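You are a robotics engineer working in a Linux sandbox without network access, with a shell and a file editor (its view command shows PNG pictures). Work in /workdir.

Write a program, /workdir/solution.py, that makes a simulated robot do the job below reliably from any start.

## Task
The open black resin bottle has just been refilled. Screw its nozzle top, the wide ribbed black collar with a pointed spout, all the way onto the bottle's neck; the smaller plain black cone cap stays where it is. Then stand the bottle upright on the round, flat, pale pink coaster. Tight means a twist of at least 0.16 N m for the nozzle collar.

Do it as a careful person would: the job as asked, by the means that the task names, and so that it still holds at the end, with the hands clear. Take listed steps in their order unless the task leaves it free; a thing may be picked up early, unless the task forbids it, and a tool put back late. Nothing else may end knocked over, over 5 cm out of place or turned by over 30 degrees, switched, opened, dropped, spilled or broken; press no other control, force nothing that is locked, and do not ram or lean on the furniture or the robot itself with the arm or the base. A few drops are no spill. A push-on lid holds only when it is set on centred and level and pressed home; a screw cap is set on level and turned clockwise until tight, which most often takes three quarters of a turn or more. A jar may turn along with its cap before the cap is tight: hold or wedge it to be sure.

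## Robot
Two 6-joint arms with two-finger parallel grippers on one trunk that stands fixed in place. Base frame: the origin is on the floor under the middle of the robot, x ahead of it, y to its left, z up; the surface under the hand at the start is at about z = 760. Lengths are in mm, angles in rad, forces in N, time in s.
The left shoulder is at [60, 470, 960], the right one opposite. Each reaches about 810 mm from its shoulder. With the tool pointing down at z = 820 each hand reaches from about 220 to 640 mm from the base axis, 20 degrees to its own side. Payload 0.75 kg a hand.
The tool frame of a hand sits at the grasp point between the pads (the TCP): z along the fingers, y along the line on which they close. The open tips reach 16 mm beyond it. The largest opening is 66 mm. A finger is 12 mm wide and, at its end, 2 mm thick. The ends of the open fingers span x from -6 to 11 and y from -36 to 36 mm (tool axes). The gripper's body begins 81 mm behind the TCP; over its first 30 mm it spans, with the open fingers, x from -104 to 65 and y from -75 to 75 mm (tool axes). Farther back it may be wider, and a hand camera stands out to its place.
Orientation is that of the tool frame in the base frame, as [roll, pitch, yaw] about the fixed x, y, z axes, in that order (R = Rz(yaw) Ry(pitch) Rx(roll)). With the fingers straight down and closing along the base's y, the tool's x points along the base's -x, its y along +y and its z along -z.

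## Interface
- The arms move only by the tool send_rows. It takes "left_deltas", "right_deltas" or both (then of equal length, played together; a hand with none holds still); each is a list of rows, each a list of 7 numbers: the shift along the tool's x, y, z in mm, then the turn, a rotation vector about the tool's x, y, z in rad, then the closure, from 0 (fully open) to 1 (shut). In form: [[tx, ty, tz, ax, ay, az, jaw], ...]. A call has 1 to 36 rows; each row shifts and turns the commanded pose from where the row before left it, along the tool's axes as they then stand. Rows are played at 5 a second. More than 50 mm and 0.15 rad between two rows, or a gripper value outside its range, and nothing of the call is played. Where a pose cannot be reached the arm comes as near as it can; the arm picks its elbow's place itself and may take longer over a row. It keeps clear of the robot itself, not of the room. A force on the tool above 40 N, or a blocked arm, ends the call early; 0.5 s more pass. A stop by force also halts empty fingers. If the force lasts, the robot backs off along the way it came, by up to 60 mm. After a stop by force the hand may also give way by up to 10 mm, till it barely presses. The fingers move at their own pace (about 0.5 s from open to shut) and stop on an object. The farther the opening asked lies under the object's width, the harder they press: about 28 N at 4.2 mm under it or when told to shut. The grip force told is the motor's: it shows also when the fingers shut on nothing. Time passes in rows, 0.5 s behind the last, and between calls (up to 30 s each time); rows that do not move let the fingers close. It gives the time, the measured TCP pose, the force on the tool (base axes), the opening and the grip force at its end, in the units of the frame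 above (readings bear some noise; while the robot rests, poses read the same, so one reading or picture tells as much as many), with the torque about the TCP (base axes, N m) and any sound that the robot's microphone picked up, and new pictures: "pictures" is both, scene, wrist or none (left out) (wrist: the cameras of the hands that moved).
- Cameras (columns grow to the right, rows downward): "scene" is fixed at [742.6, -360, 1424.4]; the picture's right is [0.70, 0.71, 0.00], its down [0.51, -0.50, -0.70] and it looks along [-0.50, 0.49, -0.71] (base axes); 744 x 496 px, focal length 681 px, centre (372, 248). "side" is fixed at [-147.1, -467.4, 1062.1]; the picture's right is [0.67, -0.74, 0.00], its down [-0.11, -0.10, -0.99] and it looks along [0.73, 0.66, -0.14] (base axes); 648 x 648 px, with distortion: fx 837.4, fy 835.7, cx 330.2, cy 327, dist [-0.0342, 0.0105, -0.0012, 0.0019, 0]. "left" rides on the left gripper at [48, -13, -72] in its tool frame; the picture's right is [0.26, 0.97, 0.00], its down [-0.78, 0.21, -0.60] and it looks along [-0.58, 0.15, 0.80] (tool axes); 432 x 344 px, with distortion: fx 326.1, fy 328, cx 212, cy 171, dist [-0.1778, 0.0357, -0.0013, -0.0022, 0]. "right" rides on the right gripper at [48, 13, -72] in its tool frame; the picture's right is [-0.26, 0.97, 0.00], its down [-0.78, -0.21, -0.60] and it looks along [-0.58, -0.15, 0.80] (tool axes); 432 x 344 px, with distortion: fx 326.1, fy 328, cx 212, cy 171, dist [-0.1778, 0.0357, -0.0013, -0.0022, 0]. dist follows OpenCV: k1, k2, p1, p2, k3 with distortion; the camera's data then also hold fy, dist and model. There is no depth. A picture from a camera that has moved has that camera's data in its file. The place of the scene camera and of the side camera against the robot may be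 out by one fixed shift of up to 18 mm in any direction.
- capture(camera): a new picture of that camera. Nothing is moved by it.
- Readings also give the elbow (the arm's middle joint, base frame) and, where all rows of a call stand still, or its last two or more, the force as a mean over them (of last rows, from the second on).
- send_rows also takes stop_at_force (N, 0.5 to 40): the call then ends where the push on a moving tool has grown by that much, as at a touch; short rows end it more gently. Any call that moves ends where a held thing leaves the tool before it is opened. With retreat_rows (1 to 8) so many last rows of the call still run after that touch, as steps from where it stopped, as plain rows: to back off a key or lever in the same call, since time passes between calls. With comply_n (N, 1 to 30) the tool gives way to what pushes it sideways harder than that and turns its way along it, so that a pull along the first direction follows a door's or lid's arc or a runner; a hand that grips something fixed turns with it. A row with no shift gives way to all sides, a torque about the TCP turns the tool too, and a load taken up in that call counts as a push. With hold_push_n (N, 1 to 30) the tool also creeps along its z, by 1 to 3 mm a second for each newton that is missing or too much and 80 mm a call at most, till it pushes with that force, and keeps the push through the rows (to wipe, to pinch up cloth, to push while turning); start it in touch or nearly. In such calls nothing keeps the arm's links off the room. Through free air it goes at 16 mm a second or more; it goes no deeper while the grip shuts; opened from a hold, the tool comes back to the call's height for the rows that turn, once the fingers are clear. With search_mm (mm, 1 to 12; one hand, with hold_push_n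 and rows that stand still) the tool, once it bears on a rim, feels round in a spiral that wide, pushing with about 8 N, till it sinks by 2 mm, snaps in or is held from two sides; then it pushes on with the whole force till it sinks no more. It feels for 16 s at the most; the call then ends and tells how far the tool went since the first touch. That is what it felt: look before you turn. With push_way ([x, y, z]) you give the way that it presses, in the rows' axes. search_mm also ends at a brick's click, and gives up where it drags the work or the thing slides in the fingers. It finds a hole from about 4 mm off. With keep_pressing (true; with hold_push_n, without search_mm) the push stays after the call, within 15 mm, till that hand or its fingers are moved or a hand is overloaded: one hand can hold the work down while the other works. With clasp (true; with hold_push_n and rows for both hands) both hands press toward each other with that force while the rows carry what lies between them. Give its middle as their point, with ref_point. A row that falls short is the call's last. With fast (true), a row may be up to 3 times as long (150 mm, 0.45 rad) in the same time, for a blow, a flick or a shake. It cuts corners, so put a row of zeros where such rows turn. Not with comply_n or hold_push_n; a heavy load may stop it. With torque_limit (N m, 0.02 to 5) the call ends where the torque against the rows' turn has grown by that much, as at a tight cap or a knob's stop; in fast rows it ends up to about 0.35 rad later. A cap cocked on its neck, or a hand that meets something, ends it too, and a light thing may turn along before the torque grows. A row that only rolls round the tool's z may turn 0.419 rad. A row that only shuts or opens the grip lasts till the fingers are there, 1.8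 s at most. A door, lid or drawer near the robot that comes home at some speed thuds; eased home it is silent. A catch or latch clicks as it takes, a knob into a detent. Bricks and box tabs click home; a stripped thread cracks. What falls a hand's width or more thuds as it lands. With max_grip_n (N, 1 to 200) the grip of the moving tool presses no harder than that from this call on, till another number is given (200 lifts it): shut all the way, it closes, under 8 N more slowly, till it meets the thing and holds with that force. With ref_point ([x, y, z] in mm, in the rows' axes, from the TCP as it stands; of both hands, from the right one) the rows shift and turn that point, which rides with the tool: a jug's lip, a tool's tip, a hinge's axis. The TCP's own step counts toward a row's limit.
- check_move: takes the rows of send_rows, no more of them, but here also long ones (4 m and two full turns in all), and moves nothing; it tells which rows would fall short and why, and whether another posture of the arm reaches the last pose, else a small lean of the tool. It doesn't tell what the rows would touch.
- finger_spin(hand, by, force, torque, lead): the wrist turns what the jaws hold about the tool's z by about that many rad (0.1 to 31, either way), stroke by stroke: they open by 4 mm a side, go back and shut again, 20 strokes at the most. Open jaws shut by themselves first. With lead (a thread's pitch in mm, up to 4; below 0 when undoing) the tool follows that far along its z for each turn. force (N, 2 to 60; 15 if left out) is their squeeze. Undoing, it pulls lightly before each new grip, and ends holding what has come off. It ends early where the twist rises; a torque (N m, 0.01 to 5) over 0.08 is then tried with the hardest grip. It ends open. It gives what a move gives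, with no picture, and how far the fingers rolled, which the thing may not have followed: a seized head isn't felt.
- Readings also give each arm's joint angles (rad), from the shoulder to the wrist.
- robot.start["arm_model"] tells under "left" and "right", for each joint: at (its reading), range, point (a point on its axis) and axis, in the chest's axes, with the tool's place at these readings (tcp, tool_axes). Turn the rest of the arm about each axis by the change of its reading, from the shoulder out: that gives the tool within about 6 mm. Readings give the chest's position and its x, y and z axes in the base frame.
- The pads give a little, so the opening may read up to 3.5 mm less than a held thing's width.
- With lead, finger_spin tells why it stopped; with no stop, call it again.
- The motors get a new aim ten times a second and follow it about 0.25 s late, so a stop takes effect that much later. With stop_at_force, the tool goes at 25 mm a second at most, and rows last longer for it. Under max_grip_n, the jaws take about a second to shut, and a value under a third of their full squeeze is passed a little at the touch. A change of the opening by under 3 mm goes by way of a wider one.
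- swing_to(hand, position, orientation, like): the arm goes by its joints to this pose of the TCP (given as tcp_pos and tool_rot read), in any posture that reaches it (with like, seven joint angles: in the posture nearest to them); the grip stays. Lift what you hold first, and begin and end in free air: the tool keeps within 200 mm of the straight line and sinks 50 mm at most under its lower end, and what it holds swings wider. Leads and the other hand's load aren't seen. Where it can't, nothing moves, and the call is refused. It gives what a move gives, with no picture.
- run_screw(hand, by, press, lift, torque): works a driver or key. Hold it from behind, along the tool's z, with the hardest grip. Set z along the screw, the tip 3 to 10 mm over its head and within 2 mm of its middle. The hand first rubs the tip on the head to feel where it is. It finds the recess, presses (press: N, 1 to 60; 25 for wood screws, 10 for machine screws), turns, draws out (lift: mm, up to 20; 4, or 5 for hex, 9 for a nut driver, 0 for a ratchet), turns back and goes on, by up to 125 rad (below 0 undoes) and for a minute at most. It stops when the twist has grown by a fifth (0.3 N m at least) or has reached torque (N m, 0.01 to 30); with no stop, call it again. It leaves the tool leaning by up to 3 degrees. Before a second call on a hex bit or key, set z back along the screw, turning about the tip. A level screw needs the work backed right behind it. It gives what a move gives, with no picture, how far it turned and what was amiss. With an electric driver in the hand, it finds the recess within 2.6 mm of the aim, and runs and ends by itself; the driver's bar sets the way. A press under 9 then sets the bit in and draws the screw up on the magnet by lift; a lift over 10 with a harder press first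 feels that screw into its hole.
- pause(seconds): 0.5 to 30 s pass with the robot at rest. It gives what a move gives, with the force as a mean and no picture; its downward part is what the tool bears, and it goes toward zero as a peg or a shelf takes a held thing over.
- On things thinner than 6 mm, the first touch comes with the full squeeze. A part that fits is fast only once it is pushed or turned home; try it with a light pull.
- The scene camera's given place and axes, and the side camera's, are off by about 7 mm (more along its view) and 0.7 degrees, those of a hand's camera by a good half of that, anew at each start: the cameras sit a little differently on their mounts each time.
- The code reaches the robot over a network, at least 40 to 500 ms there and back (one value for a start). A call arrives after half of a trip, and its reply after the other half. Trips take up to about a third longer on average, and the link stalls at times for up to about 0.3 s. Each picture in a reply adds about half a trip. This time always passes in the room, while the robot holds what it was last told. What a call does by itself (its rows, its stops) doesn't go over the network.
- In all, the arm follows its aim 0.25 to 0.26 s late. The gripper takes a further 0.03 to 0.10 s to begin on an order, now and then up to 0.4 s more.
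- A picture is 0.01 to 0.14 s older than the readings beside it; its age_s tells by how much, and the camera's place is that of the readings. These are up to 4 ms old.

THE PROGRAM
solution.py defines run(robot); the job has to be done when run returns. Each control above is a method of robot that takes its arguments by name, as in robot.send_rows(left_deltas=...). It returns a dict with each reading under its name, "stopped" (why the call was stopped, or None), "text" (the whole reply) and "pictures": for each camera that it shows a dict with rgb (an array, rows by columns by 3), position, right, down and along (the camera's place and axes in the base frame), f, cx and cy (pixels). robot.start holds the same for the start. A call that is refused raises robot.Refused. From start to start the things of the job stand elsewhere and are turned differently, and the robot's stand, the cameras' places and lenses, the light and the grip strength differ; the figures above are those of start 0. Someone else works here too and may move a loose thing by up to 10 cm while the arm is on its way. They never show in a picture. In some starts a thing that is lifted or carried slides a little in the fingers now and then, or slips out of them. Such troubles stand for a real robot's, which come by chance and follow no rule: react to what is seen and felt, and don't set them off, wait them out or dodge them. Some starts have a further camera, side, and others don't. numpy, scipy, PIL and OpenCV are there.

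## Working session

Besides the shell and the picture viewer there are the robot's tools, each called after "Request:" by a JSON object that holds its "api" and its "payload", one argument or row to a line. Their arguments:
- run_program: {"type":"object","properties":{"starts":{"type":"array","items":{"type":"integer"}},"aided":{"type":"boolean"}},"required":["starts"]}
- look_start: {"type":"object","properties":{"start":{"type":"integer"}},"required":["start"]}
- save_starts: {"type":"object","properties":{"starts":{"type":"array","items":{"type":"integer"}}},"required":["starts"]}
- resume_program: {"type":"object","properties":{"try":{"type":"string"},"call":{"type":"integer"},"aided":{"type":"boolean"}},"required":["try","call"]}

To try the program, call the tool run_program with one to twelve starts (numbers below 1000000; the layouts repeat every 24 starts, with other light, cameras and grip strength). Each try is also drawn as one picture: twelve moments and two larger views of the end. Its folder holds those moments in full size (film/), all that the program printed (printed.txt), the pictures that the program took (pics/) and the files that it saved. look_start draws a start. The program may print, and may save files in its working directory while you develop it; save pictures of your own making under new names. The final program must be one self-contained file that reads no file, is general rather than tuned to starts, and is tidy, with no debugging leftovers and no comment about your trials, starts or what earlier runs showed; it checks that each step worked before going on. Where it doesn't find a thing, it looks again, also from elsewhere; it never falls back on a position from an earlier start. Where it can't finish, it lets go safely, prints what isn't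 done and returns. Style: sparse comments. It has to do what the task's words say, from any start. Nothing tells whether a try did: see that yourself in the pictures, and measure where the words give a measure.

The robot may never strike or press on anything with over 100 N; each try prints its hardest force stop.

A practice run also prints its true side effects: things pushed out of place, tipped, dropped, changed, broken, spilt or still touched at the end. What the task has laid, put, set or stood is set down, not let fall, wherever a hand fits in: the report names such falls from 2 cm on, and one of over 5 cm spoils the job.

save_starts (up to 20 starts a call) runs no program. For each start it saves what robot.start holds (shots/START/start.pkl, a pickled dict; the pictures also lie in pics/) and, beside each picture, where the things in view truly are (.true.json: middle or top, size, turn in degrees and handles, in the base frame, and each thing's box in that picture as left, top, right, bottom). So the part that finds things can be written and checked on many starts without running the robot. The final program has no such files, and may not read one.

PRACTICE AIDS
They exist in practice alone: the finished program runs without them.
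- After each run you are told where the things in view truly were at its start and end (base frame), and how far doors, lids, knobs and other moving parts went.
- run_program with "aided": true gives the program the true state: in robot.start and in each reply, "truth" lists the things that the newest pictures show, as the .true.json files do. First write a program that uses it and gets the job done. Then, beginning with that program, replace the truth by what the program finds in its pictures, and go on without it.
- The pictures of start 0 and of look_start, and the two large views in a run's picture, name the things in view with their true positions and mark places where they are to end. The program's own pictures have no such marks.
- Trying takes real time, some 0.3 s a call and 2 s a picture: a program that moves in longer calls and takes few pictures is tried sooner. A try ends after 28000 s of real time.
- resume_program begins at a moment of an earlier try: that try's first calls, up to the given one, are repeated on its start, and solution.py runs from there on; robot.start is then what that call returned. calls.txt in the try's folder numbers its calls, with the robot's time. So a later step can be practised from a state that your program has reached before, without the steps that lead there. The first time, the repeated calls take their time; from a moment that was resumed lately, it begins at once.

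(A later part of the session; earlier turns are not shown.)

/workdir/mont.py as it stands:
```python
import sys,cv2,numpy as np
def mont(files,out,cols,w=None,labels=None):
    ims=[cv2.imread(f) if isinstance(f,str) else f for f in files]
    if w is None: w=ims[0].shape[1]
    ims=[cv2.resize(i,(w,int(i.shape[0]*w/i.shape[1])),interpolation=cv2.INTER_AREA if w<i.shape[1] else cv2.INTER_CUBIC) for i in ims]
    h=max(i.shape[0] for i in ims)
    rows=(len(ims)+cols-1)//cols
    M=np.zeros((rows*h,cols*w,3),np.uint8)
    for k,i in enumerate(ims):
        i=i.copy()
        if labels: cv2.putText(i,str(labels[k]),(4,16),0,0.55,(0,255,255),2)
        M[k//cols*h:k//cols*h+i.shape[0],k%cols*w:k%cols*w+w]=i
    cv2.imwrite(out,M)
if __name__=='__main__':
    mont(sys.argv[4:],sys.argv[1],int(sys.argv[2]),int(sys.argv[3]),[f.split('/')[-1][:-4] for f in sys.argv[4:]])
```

Request:
{"api": "run_program", "payload": {
  "starts": [0],
  "aided": true
}}

```text
start 0: the program ran to its end; ended at 73 s after 48 calls; force stops 0; side effects: none; picture: runs/003_start0/film.png
truly, at the start (base frame, mm): resin bottle middle [427.0, -85.0, 811.0], turned 18.0 degrees; resin coaster middle [500.0, 193.0, 763.0], turned -74.0 degrees; nozzle collar middle [500.0, -170.0, 794.0], turned -90.0 degrees; agate palette middle [579.0, 81.0, 763.0], turned -90.0 degrees; flower earring middle [574.0, -18.0, 769.0], turned -90.0 degrees; flower earring middle [577.0, 18.0, 769.0], turned -90.0 degrees; round silicone mould middle [572.0, 0.0, 765.0], turned -90.0 degrees; pointed cap middle [670.0, -165.0, 784.0], turned -90.0 degrees; finished ring middle [665.0, -257.0, 765.0], turned -70.0 degrees; trinket dish middle [665.0, -275.0, 767.0], turned -90.0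 degrees; finished ring middle [664.0, -292.0, 765.0], turned -10.0 degrees; torch button middle [622.0, -385.0, 773.0], slid to -0.0 (shut 0.0, open 2.0); curing torch middle [670.0, -385.0, 773.0], turned 0.0 degrees; tweezers middle [670.0, 222.0, 764.0], turned 7.0 degrees; tweezer leaf middle [661.0, 226.0, 764.0], turned to -0.0 degrees (shut 0.0, open 5.0)
truly, at the end (base frame, mm): resin bottle middle [427.0, -85.0, 811.0], turned 18.0 degrees; resin coaster middle [500.0, 193.0, 763.0], turned -74.0 degrees; flower earring middle [577.0, 18.0, 769.0], turned -90.0 degrees; round silicone mould middle [572.0, 0.0, 765.0], turned -90.0 degrees; flower earring middle [574.0, -18.0, 769.0], turned -90.0 degrees; agate palette middle [579.0, 81.0, 763.0], turned -90.0 degrees; nozzle collar middle [500.0, -170.0, 794.0], turned -90.0 degrees; torch button middle [622.0, -385.0, 773.0], slid to -0.0 (shut 0.0, open 2.0); tweezers middle [670.0, 222.0, 764.0], turned 7.0 degrees; curing torch middle [670.0, -385.0, 773.0], turned 0.0 degrees; tweezer leaf middle [661.0, 226.0, 764.0], turned to -0.0 degrees (shut 0.0, open 5.0); pointed cap middle [670.0, -165.0, 784.0], turned -90.0 degrees; finished ring middle [664.0, -292.0, 765.0], turned -10.0 degrees; trinket dish middle [665.0, -275.0, 767.0], turned -90.0 degrees; finished ring middle [665.0, -257.0, 765.0], turned -70.0 degrees; flower dish middle [655.0, 295.0, 767.0], turned -90.0 degrees
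truly, parts that move: torch button slides from 0 (shut) to 2 (open) mm: -0 at the start, -0 to -0 on the way, -0 at the end; tweezer leaf turns from 0 (shut) to 5 (open) degrees: -0 at the start, -0 to -0 on the way, -0 at the end; pink flower case lid turns from 0 (shut) to 125 (open) degrees: -0 at the start, -0 to -0 on the way, -0 at the end
0.005, 1.279, -0.026] 48.1
right [ 490. -185.  874.] err [-0.4 -0.4 -4.4] [-0.13  0.75 -0.19] None [8.8, 5.8, 0.8] [-0.16, 0.34, 0.06] [0.583, 0.663, 0.0, 1.213, 0.005, 1.278, -0.026] 49.3
right [ 490. -185.  873.] err [-0.2 -0.2 -3.5] [-0.07  0.65 -0.19] None [8.7, 5.3, 1.2] [-0.15, 0.36, 0.02] [0.583, 0.663, 0.0, 1.213, 0.003, 1.276, -0.026] 50.5
right [ 490. -185.  872.] err [ 0.1  0.1 -2.6] [-0.13  0.54 -0.19] None [6.5, 3.5, 1.7] [-0.17, 0.37, -0.01] [0.583, 0.663, 0.0, 1.213, 0.003, 1.274, -0.026] 51.7
right [ 490. -185.  871.] err [ 0.2  0.1 -2.2] [-0.06  0.45 -0.19] None [7.8, 4.5, 1.1] [-0.06, 0.22, 0.08] [0.583, 0.663, 0.0, 1.216, 0.003, 1.269, -0.026] 52.9
right [ 490. -185.  870.] err [ 0.2  0.2 -1.4] [ 0.    0.35 -0.19] None [10.4, 6.5, 2.5] [-0.16, 0.33, 0.01] [0.583, 0.663, 0.0, 1.216, 0.003, 1.267, -0.026] 54.1
right [ 490. -185.  960.] err [ -1.6  -1.2 -18.7] [-1.06  1.98 -0.19] None [-1.7, -2.6, -8.9] [0.23, -0.32, 0.03] [0.583, 0.621, 0.0, 1.045, 0.003, 1.515, -0.024] 55.9
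right [ 350. -350. 1000.] err [ 1.4  3.  -3.8] [0.16 0.49 0.09] None [13.5, 8.1, 3.2] [0.09, 0.01, 0.0] [0.396, -0.112, 0.0, 1.915, 0.005, 1.346, 0.044] 58.8
left [420. 150. 980.] err [-2.2  1.6  3.8] [0.02 0.11 0.21] None [-12.5, 10.9, -3.5] [0.2, 0.25, 0.04] [0.726, 0.435, 0.0, 1.215, 0.002, 1.494, 0.73] 60.6
left [480. 200. 960.] err [-1.9  0.9  4.3] [-0.58  0.2  -0.11] None [-15.8, 9.6, -3.4] [0.05, -0.1, 0.03] [0.567, 0.51, 0.0, 1.157, 0.01, 1.473, 0.04] 62.7
left [380. 200. 960.] err [ 1.4  1.6 -7.3] [0.46 1.04 0.38] None [13.0, -9.9, 1.2] [0.25, 0.21, -0.01] [0.693, 0.258, 0.0, 1.592, 0.005, 1.311, -0.349] 64.8
left [420. 120. 950.] err [-0.4  6.4  2. ] [-1.04 -0.76 -0.9 ] None [-13.3, 12.9, -3.1] [0.03, -0.09, -0.03] [0.766, 1.002, 0.0, 0.358, -0.014, 2.197, -0.042] 66.4
left [380. 100. 950.] err [-2.   5.2 -8.6] [-0.45  0.05 -0.7 ] None [9.7, -11.2, -0.7] [0.24, 0.18, -0.02] [0.843, 0.183, 0.0, 1.836, 0.045, 0.595, -0.07] 69.3
left [370.  20. 920.] err [-2.   2.3 10.3] [-1.62 -1.32 -0.62] None [-0.3, 1.9, 3.5] [-0.05, -0.14, 0.02] [0.962, 0.293, 0.0, 1.909, 0.562, 0.037, -0.581] 71.3
left [370.   0. 850.] err [-2.5 22.3 78.4] [ 6.8   4.38 -0.64] None [1.3, 2.1, 3.0] [0.11, 0.12, -0.12] [0.96, 0.297, 0.0, 1.909, 0.6, 0.037, -0.621] 72.2
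left [385. -22. 820.] err [-16.9  44.  107.2] [10.8   7.09 -0.29] None [1.0, 2.5, 5.1] [0.21, 0.24, -0.18] [0.962, 0.298, 0.0, 1.911, 0.621, 0.028, -0.637] 73.0
taken dict_keys(['stopped', 'text', 'taken', 'truth', 'pictures'])
```

```bash
cd /workdir/runs/003_start0; ls . pics film; cat printed.txt; tail -8 calls.txt | cut -c1-300; python3 -c "
import pickle
L=pickle.load(open('log.pkl','rb'))
for h,r in L[-5:-2]: print(r['text']);print([k for k in r]);print()
print(L[-1][1]['truth'])
"
```

```text
.:
calls.txt
film
film.png
log.pkl
pics
printed.txt
solution.py

film:
00_0s.png
01_5s.png
02_11s.png
03_25s.png
04_31s.png
05_37s.png
06_43s.png
07_49s.png
08_56s.png
09_69s.png
10_73s.png
11_73s.png

pics:
000_left.json
000_left.png
000_right.json
000_right.png
000_scene.json
000_scene.png
000_side.json
000_side.png
004_right.json
004_right.png
006_right.json
006_right.png
007_right.json
007_right.png
008_right.json
008_right.png
010_right.json
010_right.png
011_right.json
011_right.png
013_right.json
013_right.png
014_right.json
014_right.png
015_right.json
015_right.png
045_right.json
045_right.png
047_right.json
047_right.png
048_left.json
048_left.png
049_left.json
049_left.png
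051_left.json
051_left.png
052_left.json
052_left.png
053_left.json
053_left.png
055_left.json
055_left.png
056_left.json
056_left.png
057_left.json
057_left.png
058_scene.json
058_scene.png
059_side.json
059_side.png
/workdir/runs/003_start0 3.13.15 (main, Aug  5 2026, 12:25:43) [GCC 15.3.0] ['Refused', 'start']
right [ 371.3 -190.9 1012. ] err [-0.1  0.   0.1] [-0.11 -0.    0.  ] None [-4.9, -5.7, -4.1] [0.21, -0.33, 0.01] [0.73, 0.216, 0.0, 1.45, 0.002, 1.491, 0.728] 1.2
right [ 371.3 -190.9 1012. ] err [0.  0.  0.2] [-0.11 -0.    0.  ] None [-4.7, -4.2, -3.7] [0.2, -0.32, -0.01] [0.73, 0.216, 0.0, 1.45, 0.002, 1.491, 0.728] 2.4
right [ 371.3 -190.9 1012. ] err [0.  0.1 0.3] [-0.11 -0.    0.  ] None [-4.7, -4.7, -2.4] [0.21, -0.28, 0.01] [0.73, 0.216, 0.0, 1.449, 0.002, 1.491, 0.728] 3.6
clock: 3.6
left_tcp_pos: [337.0, 110.9, 1010.6]
left_tool_rot: [3.131, -0.005, 3.14]
left_contact_force: [2.4, -2.0, 2.2]
left_mean force: [2.39, -2.61, 2.23]
left_torque: [0.15, 0.21, 0.01]
left_opening: 66.0
left_gripper_force: 0.0
left_joint angles: [0.915, 0.34, 0.0, 1.272, -0.002, 1.541, 0.911]
left_elbow: [155.0, 346.2, 1223.1]
right_tcp_pos: [371.3, -190.8, 1012.3]
right_tool_rot: [-3.133, -0.01, -3.14]
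right_contact_force: [-4.7, -4.7, -2.4]
right_mean force: [-4.73, -4.32, -3.4]
right_torque: [0.21, -0.28, 0.01]
right_opening: 66.0
right_gripper_force: 0.0
right_joint angles: [0.73, 0.216, 0.0, 1.449, 0.002, 1.491, 0.728]
right_elbow: [151.0, -388.0, 1240.0]
right joints allow a turn about the tool's z of: [2.269, -3.665]
chest position: [0.0, 0.0, 959.9]
chest axes: [[1.0, 0.0, 0.0], [0.0, 1.0, 0.0], [0.0, 0.0, 1.0]]
right [ 420. -200.  980.] err [-2.2 -0.4  2.3] [-0.03  0.11  0.09] None [-7.1, -3.6, 0.2] [-0.29, 0.27, -0.04] [0.646, 0.323, 0.0, 1.395, 0.002, 1.428, 0.642] 5.2
right [ 480. -260.  960.] err [-3.4 -0.5  2. ] [ 0.18  0.1  -0.11] None [-17.5, -8.7, -2.7] [-0.19, 0.35, -0.03] [0.464, 0.398, 0.0, 1.347, 0.003, 1.398, -0.059] 7.3
right [ 380. -280.  960.] err [ 0.9  0.1 -4.2] [-0.35  1.09 -0.41] None [15.5, 7.9, 1.8] [-0.19, 0.34, 0.0] [0.532, 0.112, 0.0, 1.784, 0.005, 1.265, -0.337] 9.3
right [ 440. -180.  950.] err [ 0.4 -0.5  3.8] [ 0.42 -0.01  0.16] None [-25.9, -22.0, -6.5] [0.35, -0.2, 0.09] [0.67, 0.829, 0.0, 0.688, -0.051, 2.054, -0.134] 11.4
right [ 350. -150.  980.] err [ 0.8  0.3 -8.1] [-0.93  0.89  0.32] None [14.9, 15.2, 3.3] [-0.24, 0.33, 0.04] [0.834, 0.291, 0.0, 1.477, 0.0, 1.396, 1.176] 14.7
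right [ 480. -200.  980.] err [-2.1 -0.2  2.6] [ 0.29 -0.09 -0.18] None [-20.6, -12.0, -7.2] [0.13, -0.41, -0.01] [0.572, 0.504, 0.0, 1.105, 0.003, 1.529, -0.997] 18.9
right [ 400. -250.  940.] err [-0.1  1.7 -5.8] [-0.4   0.9   0.42] None [14.1, 9.1, 0.6] [-0.24, 0.22, 0.14] [0.534, 0.049, 0.0, 1.984, 0.126, 0.792, -0.333] 21.6
right [ 490. -185.  900.] err [-0.5 -0.5  2.2] [ 0.36  0.04 -0.3 ] None [-19.4, -13.1, -3.6] [0.28, -0.24, 0.03] [0.583, 0.618, 0.0, 1.18, 0.005, 1.34, -0.024] 23.7
right [ 490. -185.  870.] err [1.8 1.5 6.7] [ 0.59 -0.29 -0.3 ] None [4.7, 3.5, 6.0] [-0.15, 0.38, -0.02] [0.583, 0.649, 0.0, 1.213, 0.005, 1.269, -0.024] 25.1
clock: 25.1
left_tcp_pos: [336.2, 110.9, 1011.1]
left_tool_rot: [3.131, -0.008, 3.14]
left_contact_force: [-2.4, 2.0, -1.3]
left_mean force: [-2.43, 2.5, -1.19]
left_torque: [0.01, -0.07, 0.0]
left_opening: 66.0
left_gripper_force: 0.1
left_joint angles: [0.915, 0.34, 0.0, 1.272, 0.002, 1.545, 0.911]
left_elbow: [155.0, 346.2, 1223.1]
right_tcp_pos: [491.8, -183.5, 876.7]
right_tool_rot: [3.136, 0.01, -2.536]
right_contact_force: [4.7, 3.5, 6.0]
right_mean force: [4.76, 2.52, 6.02]
right_torque: [-0.15, 0.38, -0.02]
right_opening: 66.0
right_gripper_force: 0.1
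right_joint angles: [0.583, 0.649, 0.0, 1.213, 0.005, 1.269, -0.024]
right_elbow: [251.0, -343.9, 1163.0]
right joints allow a turn about the tool's z of: [2.967, -2.967]
chest position: [0.0, 0.0, 959.9]
chest axes: [[1.0, 0.0, 0.0], [0.0, 1.0, 0.0], [0.0, 0.0, 1.0]]
right [ 491. -185.  870.] err [0.5 1.4 4.5] [ 0.45 -0.18 -0.3 ] None [-5.0, -2.0, 2.7] [-0.01, 0.12, 0.0] [0.583, 0.653, 0.0, 1.215, 0.005, 1.267, -0.024] 26.4
right [ 492. -185.  870.] err [-0.7  1.1  3.2] [ 0.43 -0.05 -0.3 ] None [-14.9, -10.1, -0.4] [0.24, -0.16, -0.05] [0.583, 0.656, 0.0, 1.215, 0.005, 1.267, -0.024] 27.6
right [ 493. -185.  870.] err [-1.5  1.1  3.2] [ 0.43 -0.05 -0.3 ] None [-13.9, -9.0, 0.2] [0.21, -0.16, -0.03] [0.583, 0.656, 0.0, 1.213, 0.005, 1.269, -0.024] 28.8
right [ 494. -185.  870.] err [-1.7  1.   2.2] [ 0.36  0.04 -0.3 ] None [-19.4, -12.1, -1.2] [0.24, -0.28, -0.05] [0.583, 0.66, 0.0, 1.21, 0.005, 1.269, -0.024] 30.0
right [ 495. -185.  870.] err [-2.1  0.7  2.3] [ 0.36  0.04 -0.3 ] None [-20.0, -12.0, -1.8] [0.3, -0.26, -0.05] [0.581, 0.661, 0.0, 1.206, 0.005, 1.271, -0.026] 31.2
right [ 496. -185.  870.] err [-2.5  0.4  2.3] [ 0.36  0.04 -0.3 ] None [-20.3, -11.3, -1.4] [0.29, -0.25, -0.06] [0.581, 0.663, 0.0, 1.203, 0.005, 1.272, -0.026] 32.4
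right [ 495. -185.  870.] err [-1.3  0.5  2.4] [ 0.36  0.04 -0.3 ] None [-10.0, -6.0, -0.7] [0.22, -0.26, -0.03] [0.581, 0.665, 0.0, 1.203, 0.005, 1.272, -0.026] 33.6
right [ 494. -185.  870.] err [-0.2  0.5  2.4] [ 0.36  0.04 -0.3 ] None [-8.8, -5.1, -1.1] [0.23, -0.21, -0.01] [0.581, 0.665, 0.0, 1.203, 0.005, 1.272, -0.026] 34.8
right [ 493. -185.  870.] err [0.7 0.5 2.2] [ 0.36  0.04 -0.3 ] None [2.5, 1.5, 1.6] [0.08, 0.04, -0.03] [0.581, 0.665, 0.0, 1.203, 0.005, 1.272, -0.026] 36.0
right [ 492. -185.  870.] err [1.6 0.5 2. ] [ 0.33  0.09 -0.3 ] None [4.3, 2.4, 3.4] [0.02, 0.12, 0.03] [0.581, 0.665, 0.0, 1.203, 0.005, 1.272, -0.026] 37.2
right [ 491. -185.  870.] err [1.1 0.  0.2] [ 0.2   0.28 -0.3 ] None [11.0, 7.1, 3.6] [-0.17, 0.37, 0.07] [0.581, 0.665, 0.0, 1.208, 0.005, 1.272, -0.026] 38.4
right [ 490. -185.  870.] err [ 1.3  0.2 -0.7] [ 0.05  0.39 -0.3 ] None [10.6, 7.2, 3.2] [-0.14, 0.36, 0.0] [0.583, 0.665, 0.0, 1.211, 0.005, 1.271, -0.026] 39.6
right [ 490. -185.  871.] err [ 1.1  0.2 -1.8] [ 0.05  0.39 -0.25] None [4.0, 1.9, 0.5] [0.08, -0.04, 0.0] [0.583, 0.665, 0.0, 1.211, 0.005, 1.271, -0.026] 40.8
right [ 490. -185.  872.] err [ 1.   0.2 -2.9] [ 0.05  0.39 -0.25] None [2.3, 2.5, -0.8] [0.16, -0.18, 0.02] [0.583, 0.665, 0.0, 1.213, 0.005, 1.271, -0.026] 42.0
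right [ 490. -185.  873.] err [ 0.8  0.2 -3.8] [ 0.05  0.39 -0.25] None [2.1, 0.3, -1.2] [0.25, -0.26, 0.01] [0.583, 0.665, 0.0, 1.213, 0.005, 1.271, -0.026] 43.2
right [ 490. -185.  874.] err [ 0.8 -0.2 -4.9] [-0.03  0.61 -0.19] None [0.8, 0.1, -1.3] [0.28, -0.3, 0.04] [0.583, 0.665, 0.0, 1.213, 0.005, 1.274, -0.026] 44.5
right [ 490. -185.  875.] err [ 0.5 -0.3 -5.8] [-0.03  0.61 -0.19] None [4.2, 2.2, -2.3] [0.26, -0.29, 0.0] [0.583, 0.665, 0.0, 1.213, 0.005, 1.276, -0.026] 45.6
right [ 490. -185.  876.] err [-0.5 -0.6 -6.4] [-0.2   0.84 -0.19] None [-4.3, -3.3, -5.3] [0.25, -0.29, 0.02] [0.583, 0.665, 0.0, 1.213, 0.005, 1.279, -0.026] 46.9
right [ 490. -185.  875.] err [-0.5 -0.5 -5.3] [-0.13  0.75 -0.19] None [8.8, 4.9, -0.1] [-0.13, 0.28, -0.02] [0.583, 0.663, 0.0, 1.211, 0.005, 1.279, -0.026] 48.1
right [ 490. -185.  874.] err [-0.4 -0.4 -4.4] [-0.13  0.75 -0.19] None [8.8, 5.8, 0.8] [-0.16, 0.34, 0.06] [0.583, 0.663, 0.0, 1.213, 0.005, 1.278, -0.026] 49.3
right [ 490. -185.  873.] err [-0.2 -0.2 -3.5] [-0.07  0.65 -0.19] None [8.7, 5.3, 1.2] [-0.15, 0.36, 0.02] [0.583, 0.663, 0.0, 1.213, 0.003, 1.276, -0.026] 50.5
right [ 490. -185.  872.] err [ 0.1  0.1 -2.6] [-0.13  0.54 -0.19] None [6.5, 3.5, 1.7] [-0.17, 0.37, -0.01] [0.583, 0.663, 0.0, 1.213, 0.003, 1.274, -0.026] 51.7
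right [ 490. -185.  871.] err [ 0.2  0.1 -2.2] [-0.06  0.45 -0.19] None [7.8, 4.5, 1.1] [-0.06, 0.22, 0.08] [0.583, 0.663, 0.0, 1.216, 0.003, 1.269, -0.026] 52.9
right [ 490. -185.  870.] err [ 0.2  0.2 -1.4] [ 0.    0.35 -0.19] None [10.4, 6.5, 2.5] [-0.16, 0.33, 0.01] [0.583, 0.663, 0.0, 1.216, 0.003, 1.267, -0.026] 54.1
right [ 490. -185.  960.] err [ -1.6  -1.2 -18.7] [-1.06  1.98 -0.19] None [-1.7, -2.6, -8.9] [0.23, -0.32, 0.03] [0.583, 0.621, 0.0, 1.045, 0.003, 1.515, -0.024] 55.9
right [ 350. -350. 1000.] err [ 1.4  3.  -3.8] [0.16 0.49 0.09] None [13.5, 8.1, 3.2] [0.09, 0.01, 0.0] [0.396, -0.112, 0.0, 1.915, 0.005, 1.346, 0.044] 58.8
left [420. 150. 980.] err [-2.2  1.6  3.8] [0.02 0.11 0.21] None [-12.5, 10.9, -3.5] [0.2, 0.25, 0.04] [0.726, 0.435, 0.0, 1.215, 0.002, 1.494, 0.73] 60.6
left [480. 200. 960.] err [-1.9  0.9  4.3] [-0.58  0.2  -0.11] None [-15.8, 9.6, -3.4] [0.05, -0.1, 0.03] [0.567, 0.51, 0.0, 1.157, 0.01, 1.473, 0.04] 62.7
left [380. 200. 960.] err [ 1.4  1.6 -7.3] [0.46 1.04 0.38] None [13.0, -9.9, 1.2] [0.25, 0.21, -0.01] [0.693, 0.258, 0.0, 1.592, 0.005, 1.311, -0.349] 64.8
left [420. 120. 950.] err [-0.4  6.4  2. ] [-1.04 -0.76 -0.9 ] None [-13.3, 12.9, -3.1] [0.03, -0.09, -0.03] [0.766, 1.002, 0.0, 0.358, -0.014, 2.197, -0.042] 66.4
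left [380. 100. 950.] err [-2.   5.2 -8.6] [-0.45  0.05 -0.7 ] None [9.7, -11.2, -0.7] [0.24, 0.18, -0.02] [0.843, 0.183, 0.0, 1.836, 0.045, 0.595, -0.07] 69.3
left [370.  20. 920.] err [-2.   2.3 10.3] [-1.62 -1.32 -0.62] None [-0.3, 1.9, 3.5] [-0.05, -0.14, 0.02] [0.962, 0.293, 0.0, 1.909, 0.562, 0.037, -0.581] 71.3
left [370.   0. 850.] err [-2.5 22.3 78.4] [ 6.8   4.38 -0.64] None [1.3, 2.1, 3.0] [0.11, 0.12, -0.12] [0.96, 0.297, 0.0, 1.909, 0.6, 0.037, -0.621] 72.2
left [385. -22. 820.] err [-16.9  44.  107.2] [10.8   7.09 -0.29] None [1.0, 2.5, 5.1] [0.21, 0.24, -0.18] [0.962, 0.298, 0.0, 1.911, 0.621, 0.028, -0.637] 73.0
taken dict_keys(['stopped', 'text', 'taken', 'truth', 'pictures'])
41 64.8 s send_rows
42 66.4 s send_rows
43 69.3 s send_rows
44 71.3 s send_rows
45 72.2 s send_rows
46 73.0 s send_rows
47 73.2 s capture
48 73.4 s capture
clock: 71.3
left_tcp_pos: [368.0, 22.3, 930.3]
left_tool_rot: [3.136, 0.909, 2.149]
left_contact_force: [-0.3, 1.9, 3.5]
left_mean force: [2.05, 0.9, 4.28]
left_torque: [-0.05, -0.14, 0.02]
left_opening: 66.0
left_gripper_force: 0.1
left_joint angles: [0.962, 0.293, 0.0, 1.909, 0.562, 0.037, -0.581]
left_elbow: [142.1, 352.0, 1230.1]
right_tcp_pos: [350.2, -348.0, 996.1]
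right_tool_rot: [3.138, -0.007, -2.791]
right_contact_force: [7.1, 4.0, -1.4]
right_mean force: [7.64, 3.45, -0.86]
right_torque: [0.07, -0.01, -0.05]
right_opening: 66.0
right_gripper_force: 0.0
right_joint angles: [0.394, -0.117, 0.0, 1.92, 0.005, 1.347, 0.044]
right_elbow: [82.0, -461.1, 1264.9]
left joints allow a turn about the tool's z of: [2.793, -4.363]
chest position: [0.0, 0.0, 959.9]
chest axes: [[1.0, 0.0, 0.0], [0.0, 1.0, 0.0], [0.0, 0.0, 1.0]]
['stopped', 'text', 'clock', 'left_tcp_pos', 'left_tool_rot', 'left_contact_force', 'left_mean force', 'left_torque', 'left_opening', 'left_gripper_force', 'left_joint angles', 'left_elbow', 'right_tcp_pos', 'right_tool_rot', 'right_contact_force', 'right_mean force', 'right_torque', 'right_opening', 'right_gripper_force', 'right_joint angles', 'right_elbow', "left joints allow a turn about the tool's z of", 'chest position', 'chest axes', 'truth', 'pictures']

clock: 72.2
left_tcp_pos: [367.5, 22.3, 928.4]
left_tool_rot: [3.138, 0.906, 2.15]
left_contact_force: [1.3, 2.1, 3.0]
left_torque: [0.11, 0.12, -0.12]
left_opening: 66.0
left_gripper_force: 0.0
left_joint angles: [0.96, 0.297, 0.0, 1.909, 0.6, 0.037, -0.621]
left_elbow: [143.0, 352.1, 1230.1]
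left hand out of reach, approached as far as the arm can: row 1 (row 1: the arm can't take that pose from this posture; short by 23.0 mm and 0.052 rad)
right_tcp_pos: [350.2, -348.0, 996.2]
right_tool_rot: [3.138, -0.007, -2.791]
right_contact_force: [6.9, 3.2, -0.8]
right_torque: [0.02, 0.0, 0.01]
right_opening: 66.0
right_gripper_force: 0.1
right_joint angles: [0.394, -0.117, 0.0, 1.92, 0.005, 1.347, 0.044]
right_elbow: [82.0, -461.1, 1264.9]
left joints allow a turn about the tool's z of: [2.793, -4.712]
chest position: [0.0, 0.0, 959.9]
chest axes: [[1.0, 0.0, 0.0], [0.0, 1.0, 0.0], [0.0, 0.0, 1.0]]
['stopped', 'text', 'clock', 'left_tcp_pos', 'left_tool_rot', 'left_contact_force', 'left_torque', 'left_opening', 'left_gripper_force', 'left_joint angles', 'left_elbow', 'left hand out of reach, approached as far as the arm can', 'right_tcp_pos', 'right_tool_rot', 'right_contact_force', 'right_torque', 'right_opening', 'right_gripper_force', 'right_joint angles', 'right_elbow', "left joints allow a turn about the tool's z of", 'chest position', 'chest axes', 'truth', 'pictures']

clock: 73.0
left_tcp_pos: [368.1, 22.0, 927.2]
left_tool_rot: [3.138, 0.909, 2.156]
left_contact_force: [1.0, 2.5, 5.1]
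left_torque: [0.21, 0.24, -0.18]
left_opening: 66.0
left_gripper_force: 0.1
left_joint angles: [0.962, 0.298, 0.0, 1.911, 0.621, 0.028, -0.637]
left_elbow: [143.0, 351.0, 1229.1]
left hand out of reach, approached as far as the arm can: row 1 (row 1: the arm can't take that pose from this posture; short by 19.0 mm and 0.035 rad)
right_tcp_pos: [350.2, -348.1, 996.2]
right_tool_rot: [3.138, -0.007, -2.791]
right_contact_force: [6.7, 2.5, -1.0]
right_torque: [0.07, 0.01, 0.02]
right_opening: 66.0
right_gripper_force: 0.1
right_joint angles: [0.394, -0.117, 0.0, 1.92, 0.005, 1.347, 0.044]
right_elbow: [82.0, -461.1, 1264.9]
left joints allow a turn about the tool's z of: [2.967, -5.061]
chest position: [0.0, 0.0, 959.9]
chest axes: [[1.0, 0.0, 0.0], [0.0, 1.0, 0.0], [0.0, 0.0, 1.0]]
['stopped', 'text', 'clock', 'left_tcp_pos', 'left_tool_rot', 'left_contact_force', 'left_torque', 'left_opening', 'left_gripper_force', 'left_joint angles', 'left_elbow', 'left hand out of reach, approached as far as the arm can', 'right_tcp_pos', 'right_tool_rot', 'right_contact_force', 'right_torque', 'right_opening', 'right_gripper_force', 'right_joint angles', 'right_elbow', "left joints allow a turn about the tool's z of", 'chest position', 'chest axes', 'truth', 'pictures']

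[{'name': 'resin bottle', 'centre': [427.0, -85.0, 811.0], 'size': [41.0, 41.0, 103.0], 'yaw': 18.0, 'tilt': 0, 'foot_top_z': [760.0, 863.0]}, {'name': 'resin coaster', 'centre': [500.0, 193.0, 763.0], 'size': [90.0, 90.0, 6.0], 'yaw': -74.0, 'tilt': 0, 'foot_top_z': [760.0, 766.0]}, {'name': 'flower earring', 'centre': [577.0, 18.0, 769.0], 'size': [30.0, 31.0, 2.0], 'yaw': -90.0, 'tilt': 0, 'foot_top_z': [768.0, 770.0]}, {'name': 'round silicone mould', 'centre': [572.0, 0.0, 765.0], 'size': [80.0, 81.0, 11.0], 'yaw': -90.0, 'tilt': 0, 'foot_top_z': [760.0, 771.0]}, {'name': 'flower earring', 'centre': [574.0, -18.0, 769.0], 'size': [30.0, 30.0, 2.0], 'yaw': -90.0, 'tilt': 0, 'foot_top_z': [768.0, 770.0]}, {'name': 'agate palette', 'centre': [579.0, 81.0, 763.0], 'size': [65.0, 45.0, 7.0], 'yaw': -90.0, 'tilt': 0, 'foot_top_z': [760.0, 767.0]}, {'name': 'nozzle collar', 'centre': [500.0, -170.0, 794.0], 'size': [29.0, 29.0, 68.0], 'yaw': -90.0, 'tilt': 0, 'foot_top_z': [760.0, 828.0]}, {'name': 'torch button', 'centre': [622.0, -385.0, 773.0], 'handles': [[620.0, -385.0, 773.0]], 'moves': 'slides', 'axis': [1.0, 0.0, 0.0], 'now': -0.0, 'shut_open': [0.0, 2.0]}, {'name': 'tweezers', 'centre': [670.0, 222.0, 764.0], 'size': [120.0, 5.0, 9.0], 'yaw': 7.0, 'tilt': 0, 'foot_top_z': [760.0, 769.0]}, {'name': 'curing torch', 'centre': [670.0, -385.0, 773.0], 'size': [92.0, 30.0, 26.0], 'yaw': 0.0, 'tilt': 0, 'foot_top_z': [760.0, 786.0]}, {'name': 'tweezer leaf', 'centre': [661.0, 226.0, 764.0], 'moves': 'turns', 'axis': [0.01, 0.0, -1.0], 'pivot': [625.0, 220.0, 764.0], 'now': -0.0, 'shut_open': [0.0, 5.0]}, {'name': 'pointed cap', 'centre': [670.0, -165.0, 784.0], 'size': [26.0, 26.0, 48.0], 'yaw': -90.0, 'tilt': 0, 'foot_top_z': [760.0, 808.0]}, {'name': 'finished ring', 'centre':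 [664.0, -292.0, 765.0], 'size': [30.0, 30.0, 3.0], 'yaw': -10.0, 'tilt': 0, 'foot_top_z': [764.0, 767.0]}, {'name': 'trinket dish', 'centre': [665.0, -275.0, 767.0], 'size': [104.0, 104.0, 15.0], 'yaw': -90.0, 'tilt': 0, 'foot_top_z': [760.0, 775.0]}, {'name': 'finished ring', 'centre': [665.0, -257.0, 765.0], 'size': [30.0, 31.0, 3.0], 'yaw': -70.0, 'tilt': 0, 'foot_top_z': [764.0, 767.0]}, {'name': 'flower dish', 'centre': [655.0, 295.0, 767.0], 'size': [80.0, 80.0, 14.0], 'yaw': -90.0, 'tilt': 0, 'foot_top_z': [760.0, 774.0]}]
```

View /workdir/runs/003_start0/film.png

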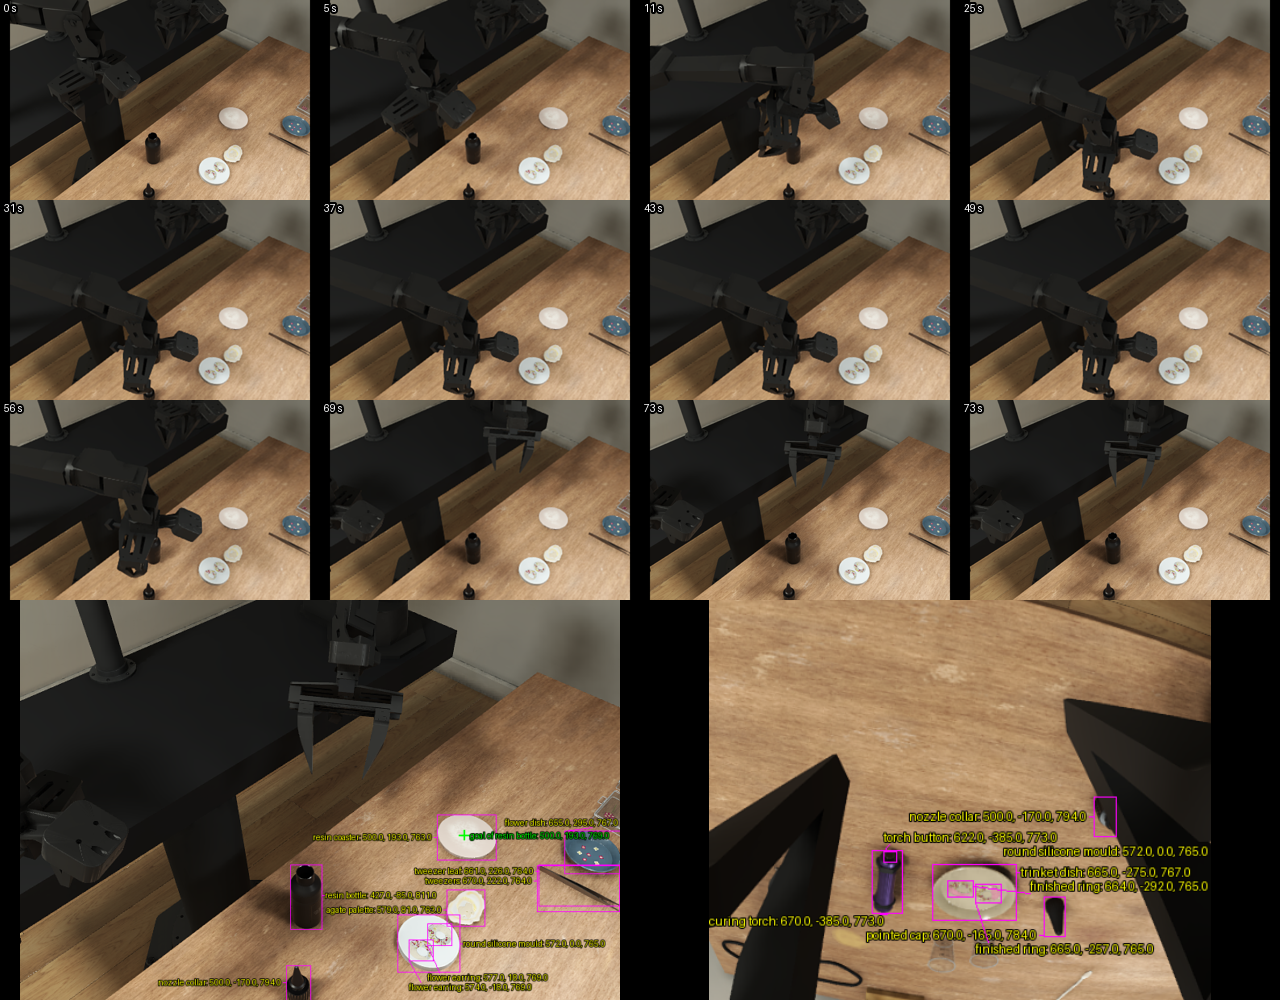

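```bash
cd /workdir; python3 mont.py v/a.png 4 432 $(ls runs/003_start0/pics/0*_{right,left}.png | grep -v -e 000 -e 056 -e 057 -e 045); cat > kin0.py <<'E'
import numpy as np,pickle
from scipy.spatial.transform import Rotation as Ro
np.set_printoptions(precision=3,suppress=True,linewidth=200)
for s in (0,5,11):
  st=pickle.load(open(f'shots/{s}/start.pkl','rb'))
  for h in('left','right'):
    m=st['arm_model'][h]
    P=np.array(m['point']+[m['tcp']]);A=np.array(m['axis']+m['tool_axes'])
    for j in range(7):
        if j==2: continue
        R=Ro.from_rotvec(-m['at'][j]*A[j]/np.linalg.norm(A[j])).as_matrix()
        P[j+1:]=(P[j+1:]-P[j])@R.T+P[j];A[j+1:]=A[j+1:]@R.T
    print(h,P.round(1).tolist());print(A.round(3).tolist())
E
python3 kin0.py
```

```text
left [[60.0, 470.0, -48.0], [60.0, 470.0, 0.0], [60.0, 470.0, 0.0], [119.5, 470.0, 300.0], [119.6, 470.1, 500.0], [119.6, 470.0, 600.0], [119.5, 470.0, 704.7], [119.4, 470.0, 799.8]]
[[0.0, 0.0, -1.0], [0.0, 1.0, 0.0], [0.0, 0.0, 0.0], [0.0, 1.0, 0.0], [-0.0, 0.0, -1.0], [0.0, 1.0, -0.0], [-0.0, -0.0, -1.0], [1.0, -0.001, 0.001], [0.001, 1.0, 0.0], [-0.001, 0.0, 1.0]]
right [[60.0, -470.0, -48.1], [60.0, -470.0, 0.0], [60.0, -470.0, 0.0], [119.6, -470.0, 300.0], [119.6, -470.0, 500.0], [119.6, -469.9, 599.9], [119.5, -470.0, 704.6], [119.4, -470.0, 799.7]]
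[[0.0, 0.0, 1.0], [0.0, 1.0, 0.0], [0.0, 0.0, 0.0], [0.0, 1.0, 0.0], [0.0, 0.0, 1.0], [0.0, 1.0, -0.0], [-0.0, 0.0, 1.0], [1.0, 0.001, 0.001], [-0.001, 1.0, -0.0], [-0.001, 0.0, 1.0]]
left [[60.0, 470.0, -48.0], [60.0, 470.0, 0.0], [60.0, 470.0, 0.0], [119.6, 470.0, 300.0], [119.7, 470.0, 500.0], [119.7, 470.0, 600.0], [119.7, 470.0, 704.7], [119.6, 469.9, 799.7]]
[[0.0, 0.0, -1.0], [0.0, 1.0, 0.0], [0.0, 0.0, 0.0], [0.0, 1.0, 0.0], [-0.0, -0.0, -1.0], [-0.0, 1.0, -0.0], [-0.0, -0.0, -1.0], [1.0, -0.001, 0.001], [0.001, 1.0, -0.0], [-0.001, 0.0, 1.0]]
right [[60.0, -470.0, -48.1], [60.0, -470.0, 0.0], [60.0, -470.0, 0.0], [119.5, -470.0, 300.0], [119.5, -470.0, 500.0], [119.4, -470.0, 600.1], [119.5, -470.0, 704.9], [119.4, -469.9, 799.9]]
[[0.0, 0.0, 1.0], [0.0, 1.0, 0.0], [0.0, 0.0, 0.0], [0.0, 1.0, 0.0], [-0.0, 0.0, 1.0], [0.0, 1.0, -0.0], [-0.0, 0.0, 1.0], [1.0, 0.001, 0.001], [-0.001, 1.0, -0.0], [-0.001, 0.0, 1.0]]
left [[60.0, 470.0, -48.0], [60.0, 470.0, 0.0], [60.0, 470.0, 0.0], [119.5, 470.0, 300.0], [119.6, 470.0, 500.0], [119.5, 470.0, 600.0], [119.5, 470.1, 704.7], [119.4, 470.0, 799.7]]
[[0.0, 0.0, -1.0], [0.0, 1.0, 0.0], [0.0, 0.0, 0.0], [0.0, 1.0, -0.0], [-0.0, -0.0, -1.0], [-0.0, 1.0, -0.0], [0.0, -0.0, -1.0], [1.0, -0.001, 0.001], [0.001, 1.0, -0.0], [-0.001, 0.0, 1.0]]
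right [[60.0, -470.0, -48.1], [60.0, -470.0, 0.0], [60.0, -470.0, 0.0], [119.5, -470.0, 300.0], [119.5, -470.0, 500.0], [119.5, -470.0, 600.0], [119.5, -470.0, 704.8], [119.4, -470.0, 799.8]]
[[0.0, 0.0, 1.0], [0.0, 1.0, 0.0], [0.0, 0.0, 0.0], [0.0, 1.0, 0.0], [-0.0, 0.0, 1.0], [-0.0, 1.0, -0.0], [-0.0, -0.0, 1.0], [1.0, 0.001, 0.001], [-0.001, 1.0, 0.0], [-0.001, -0.0, 1.0]]
```

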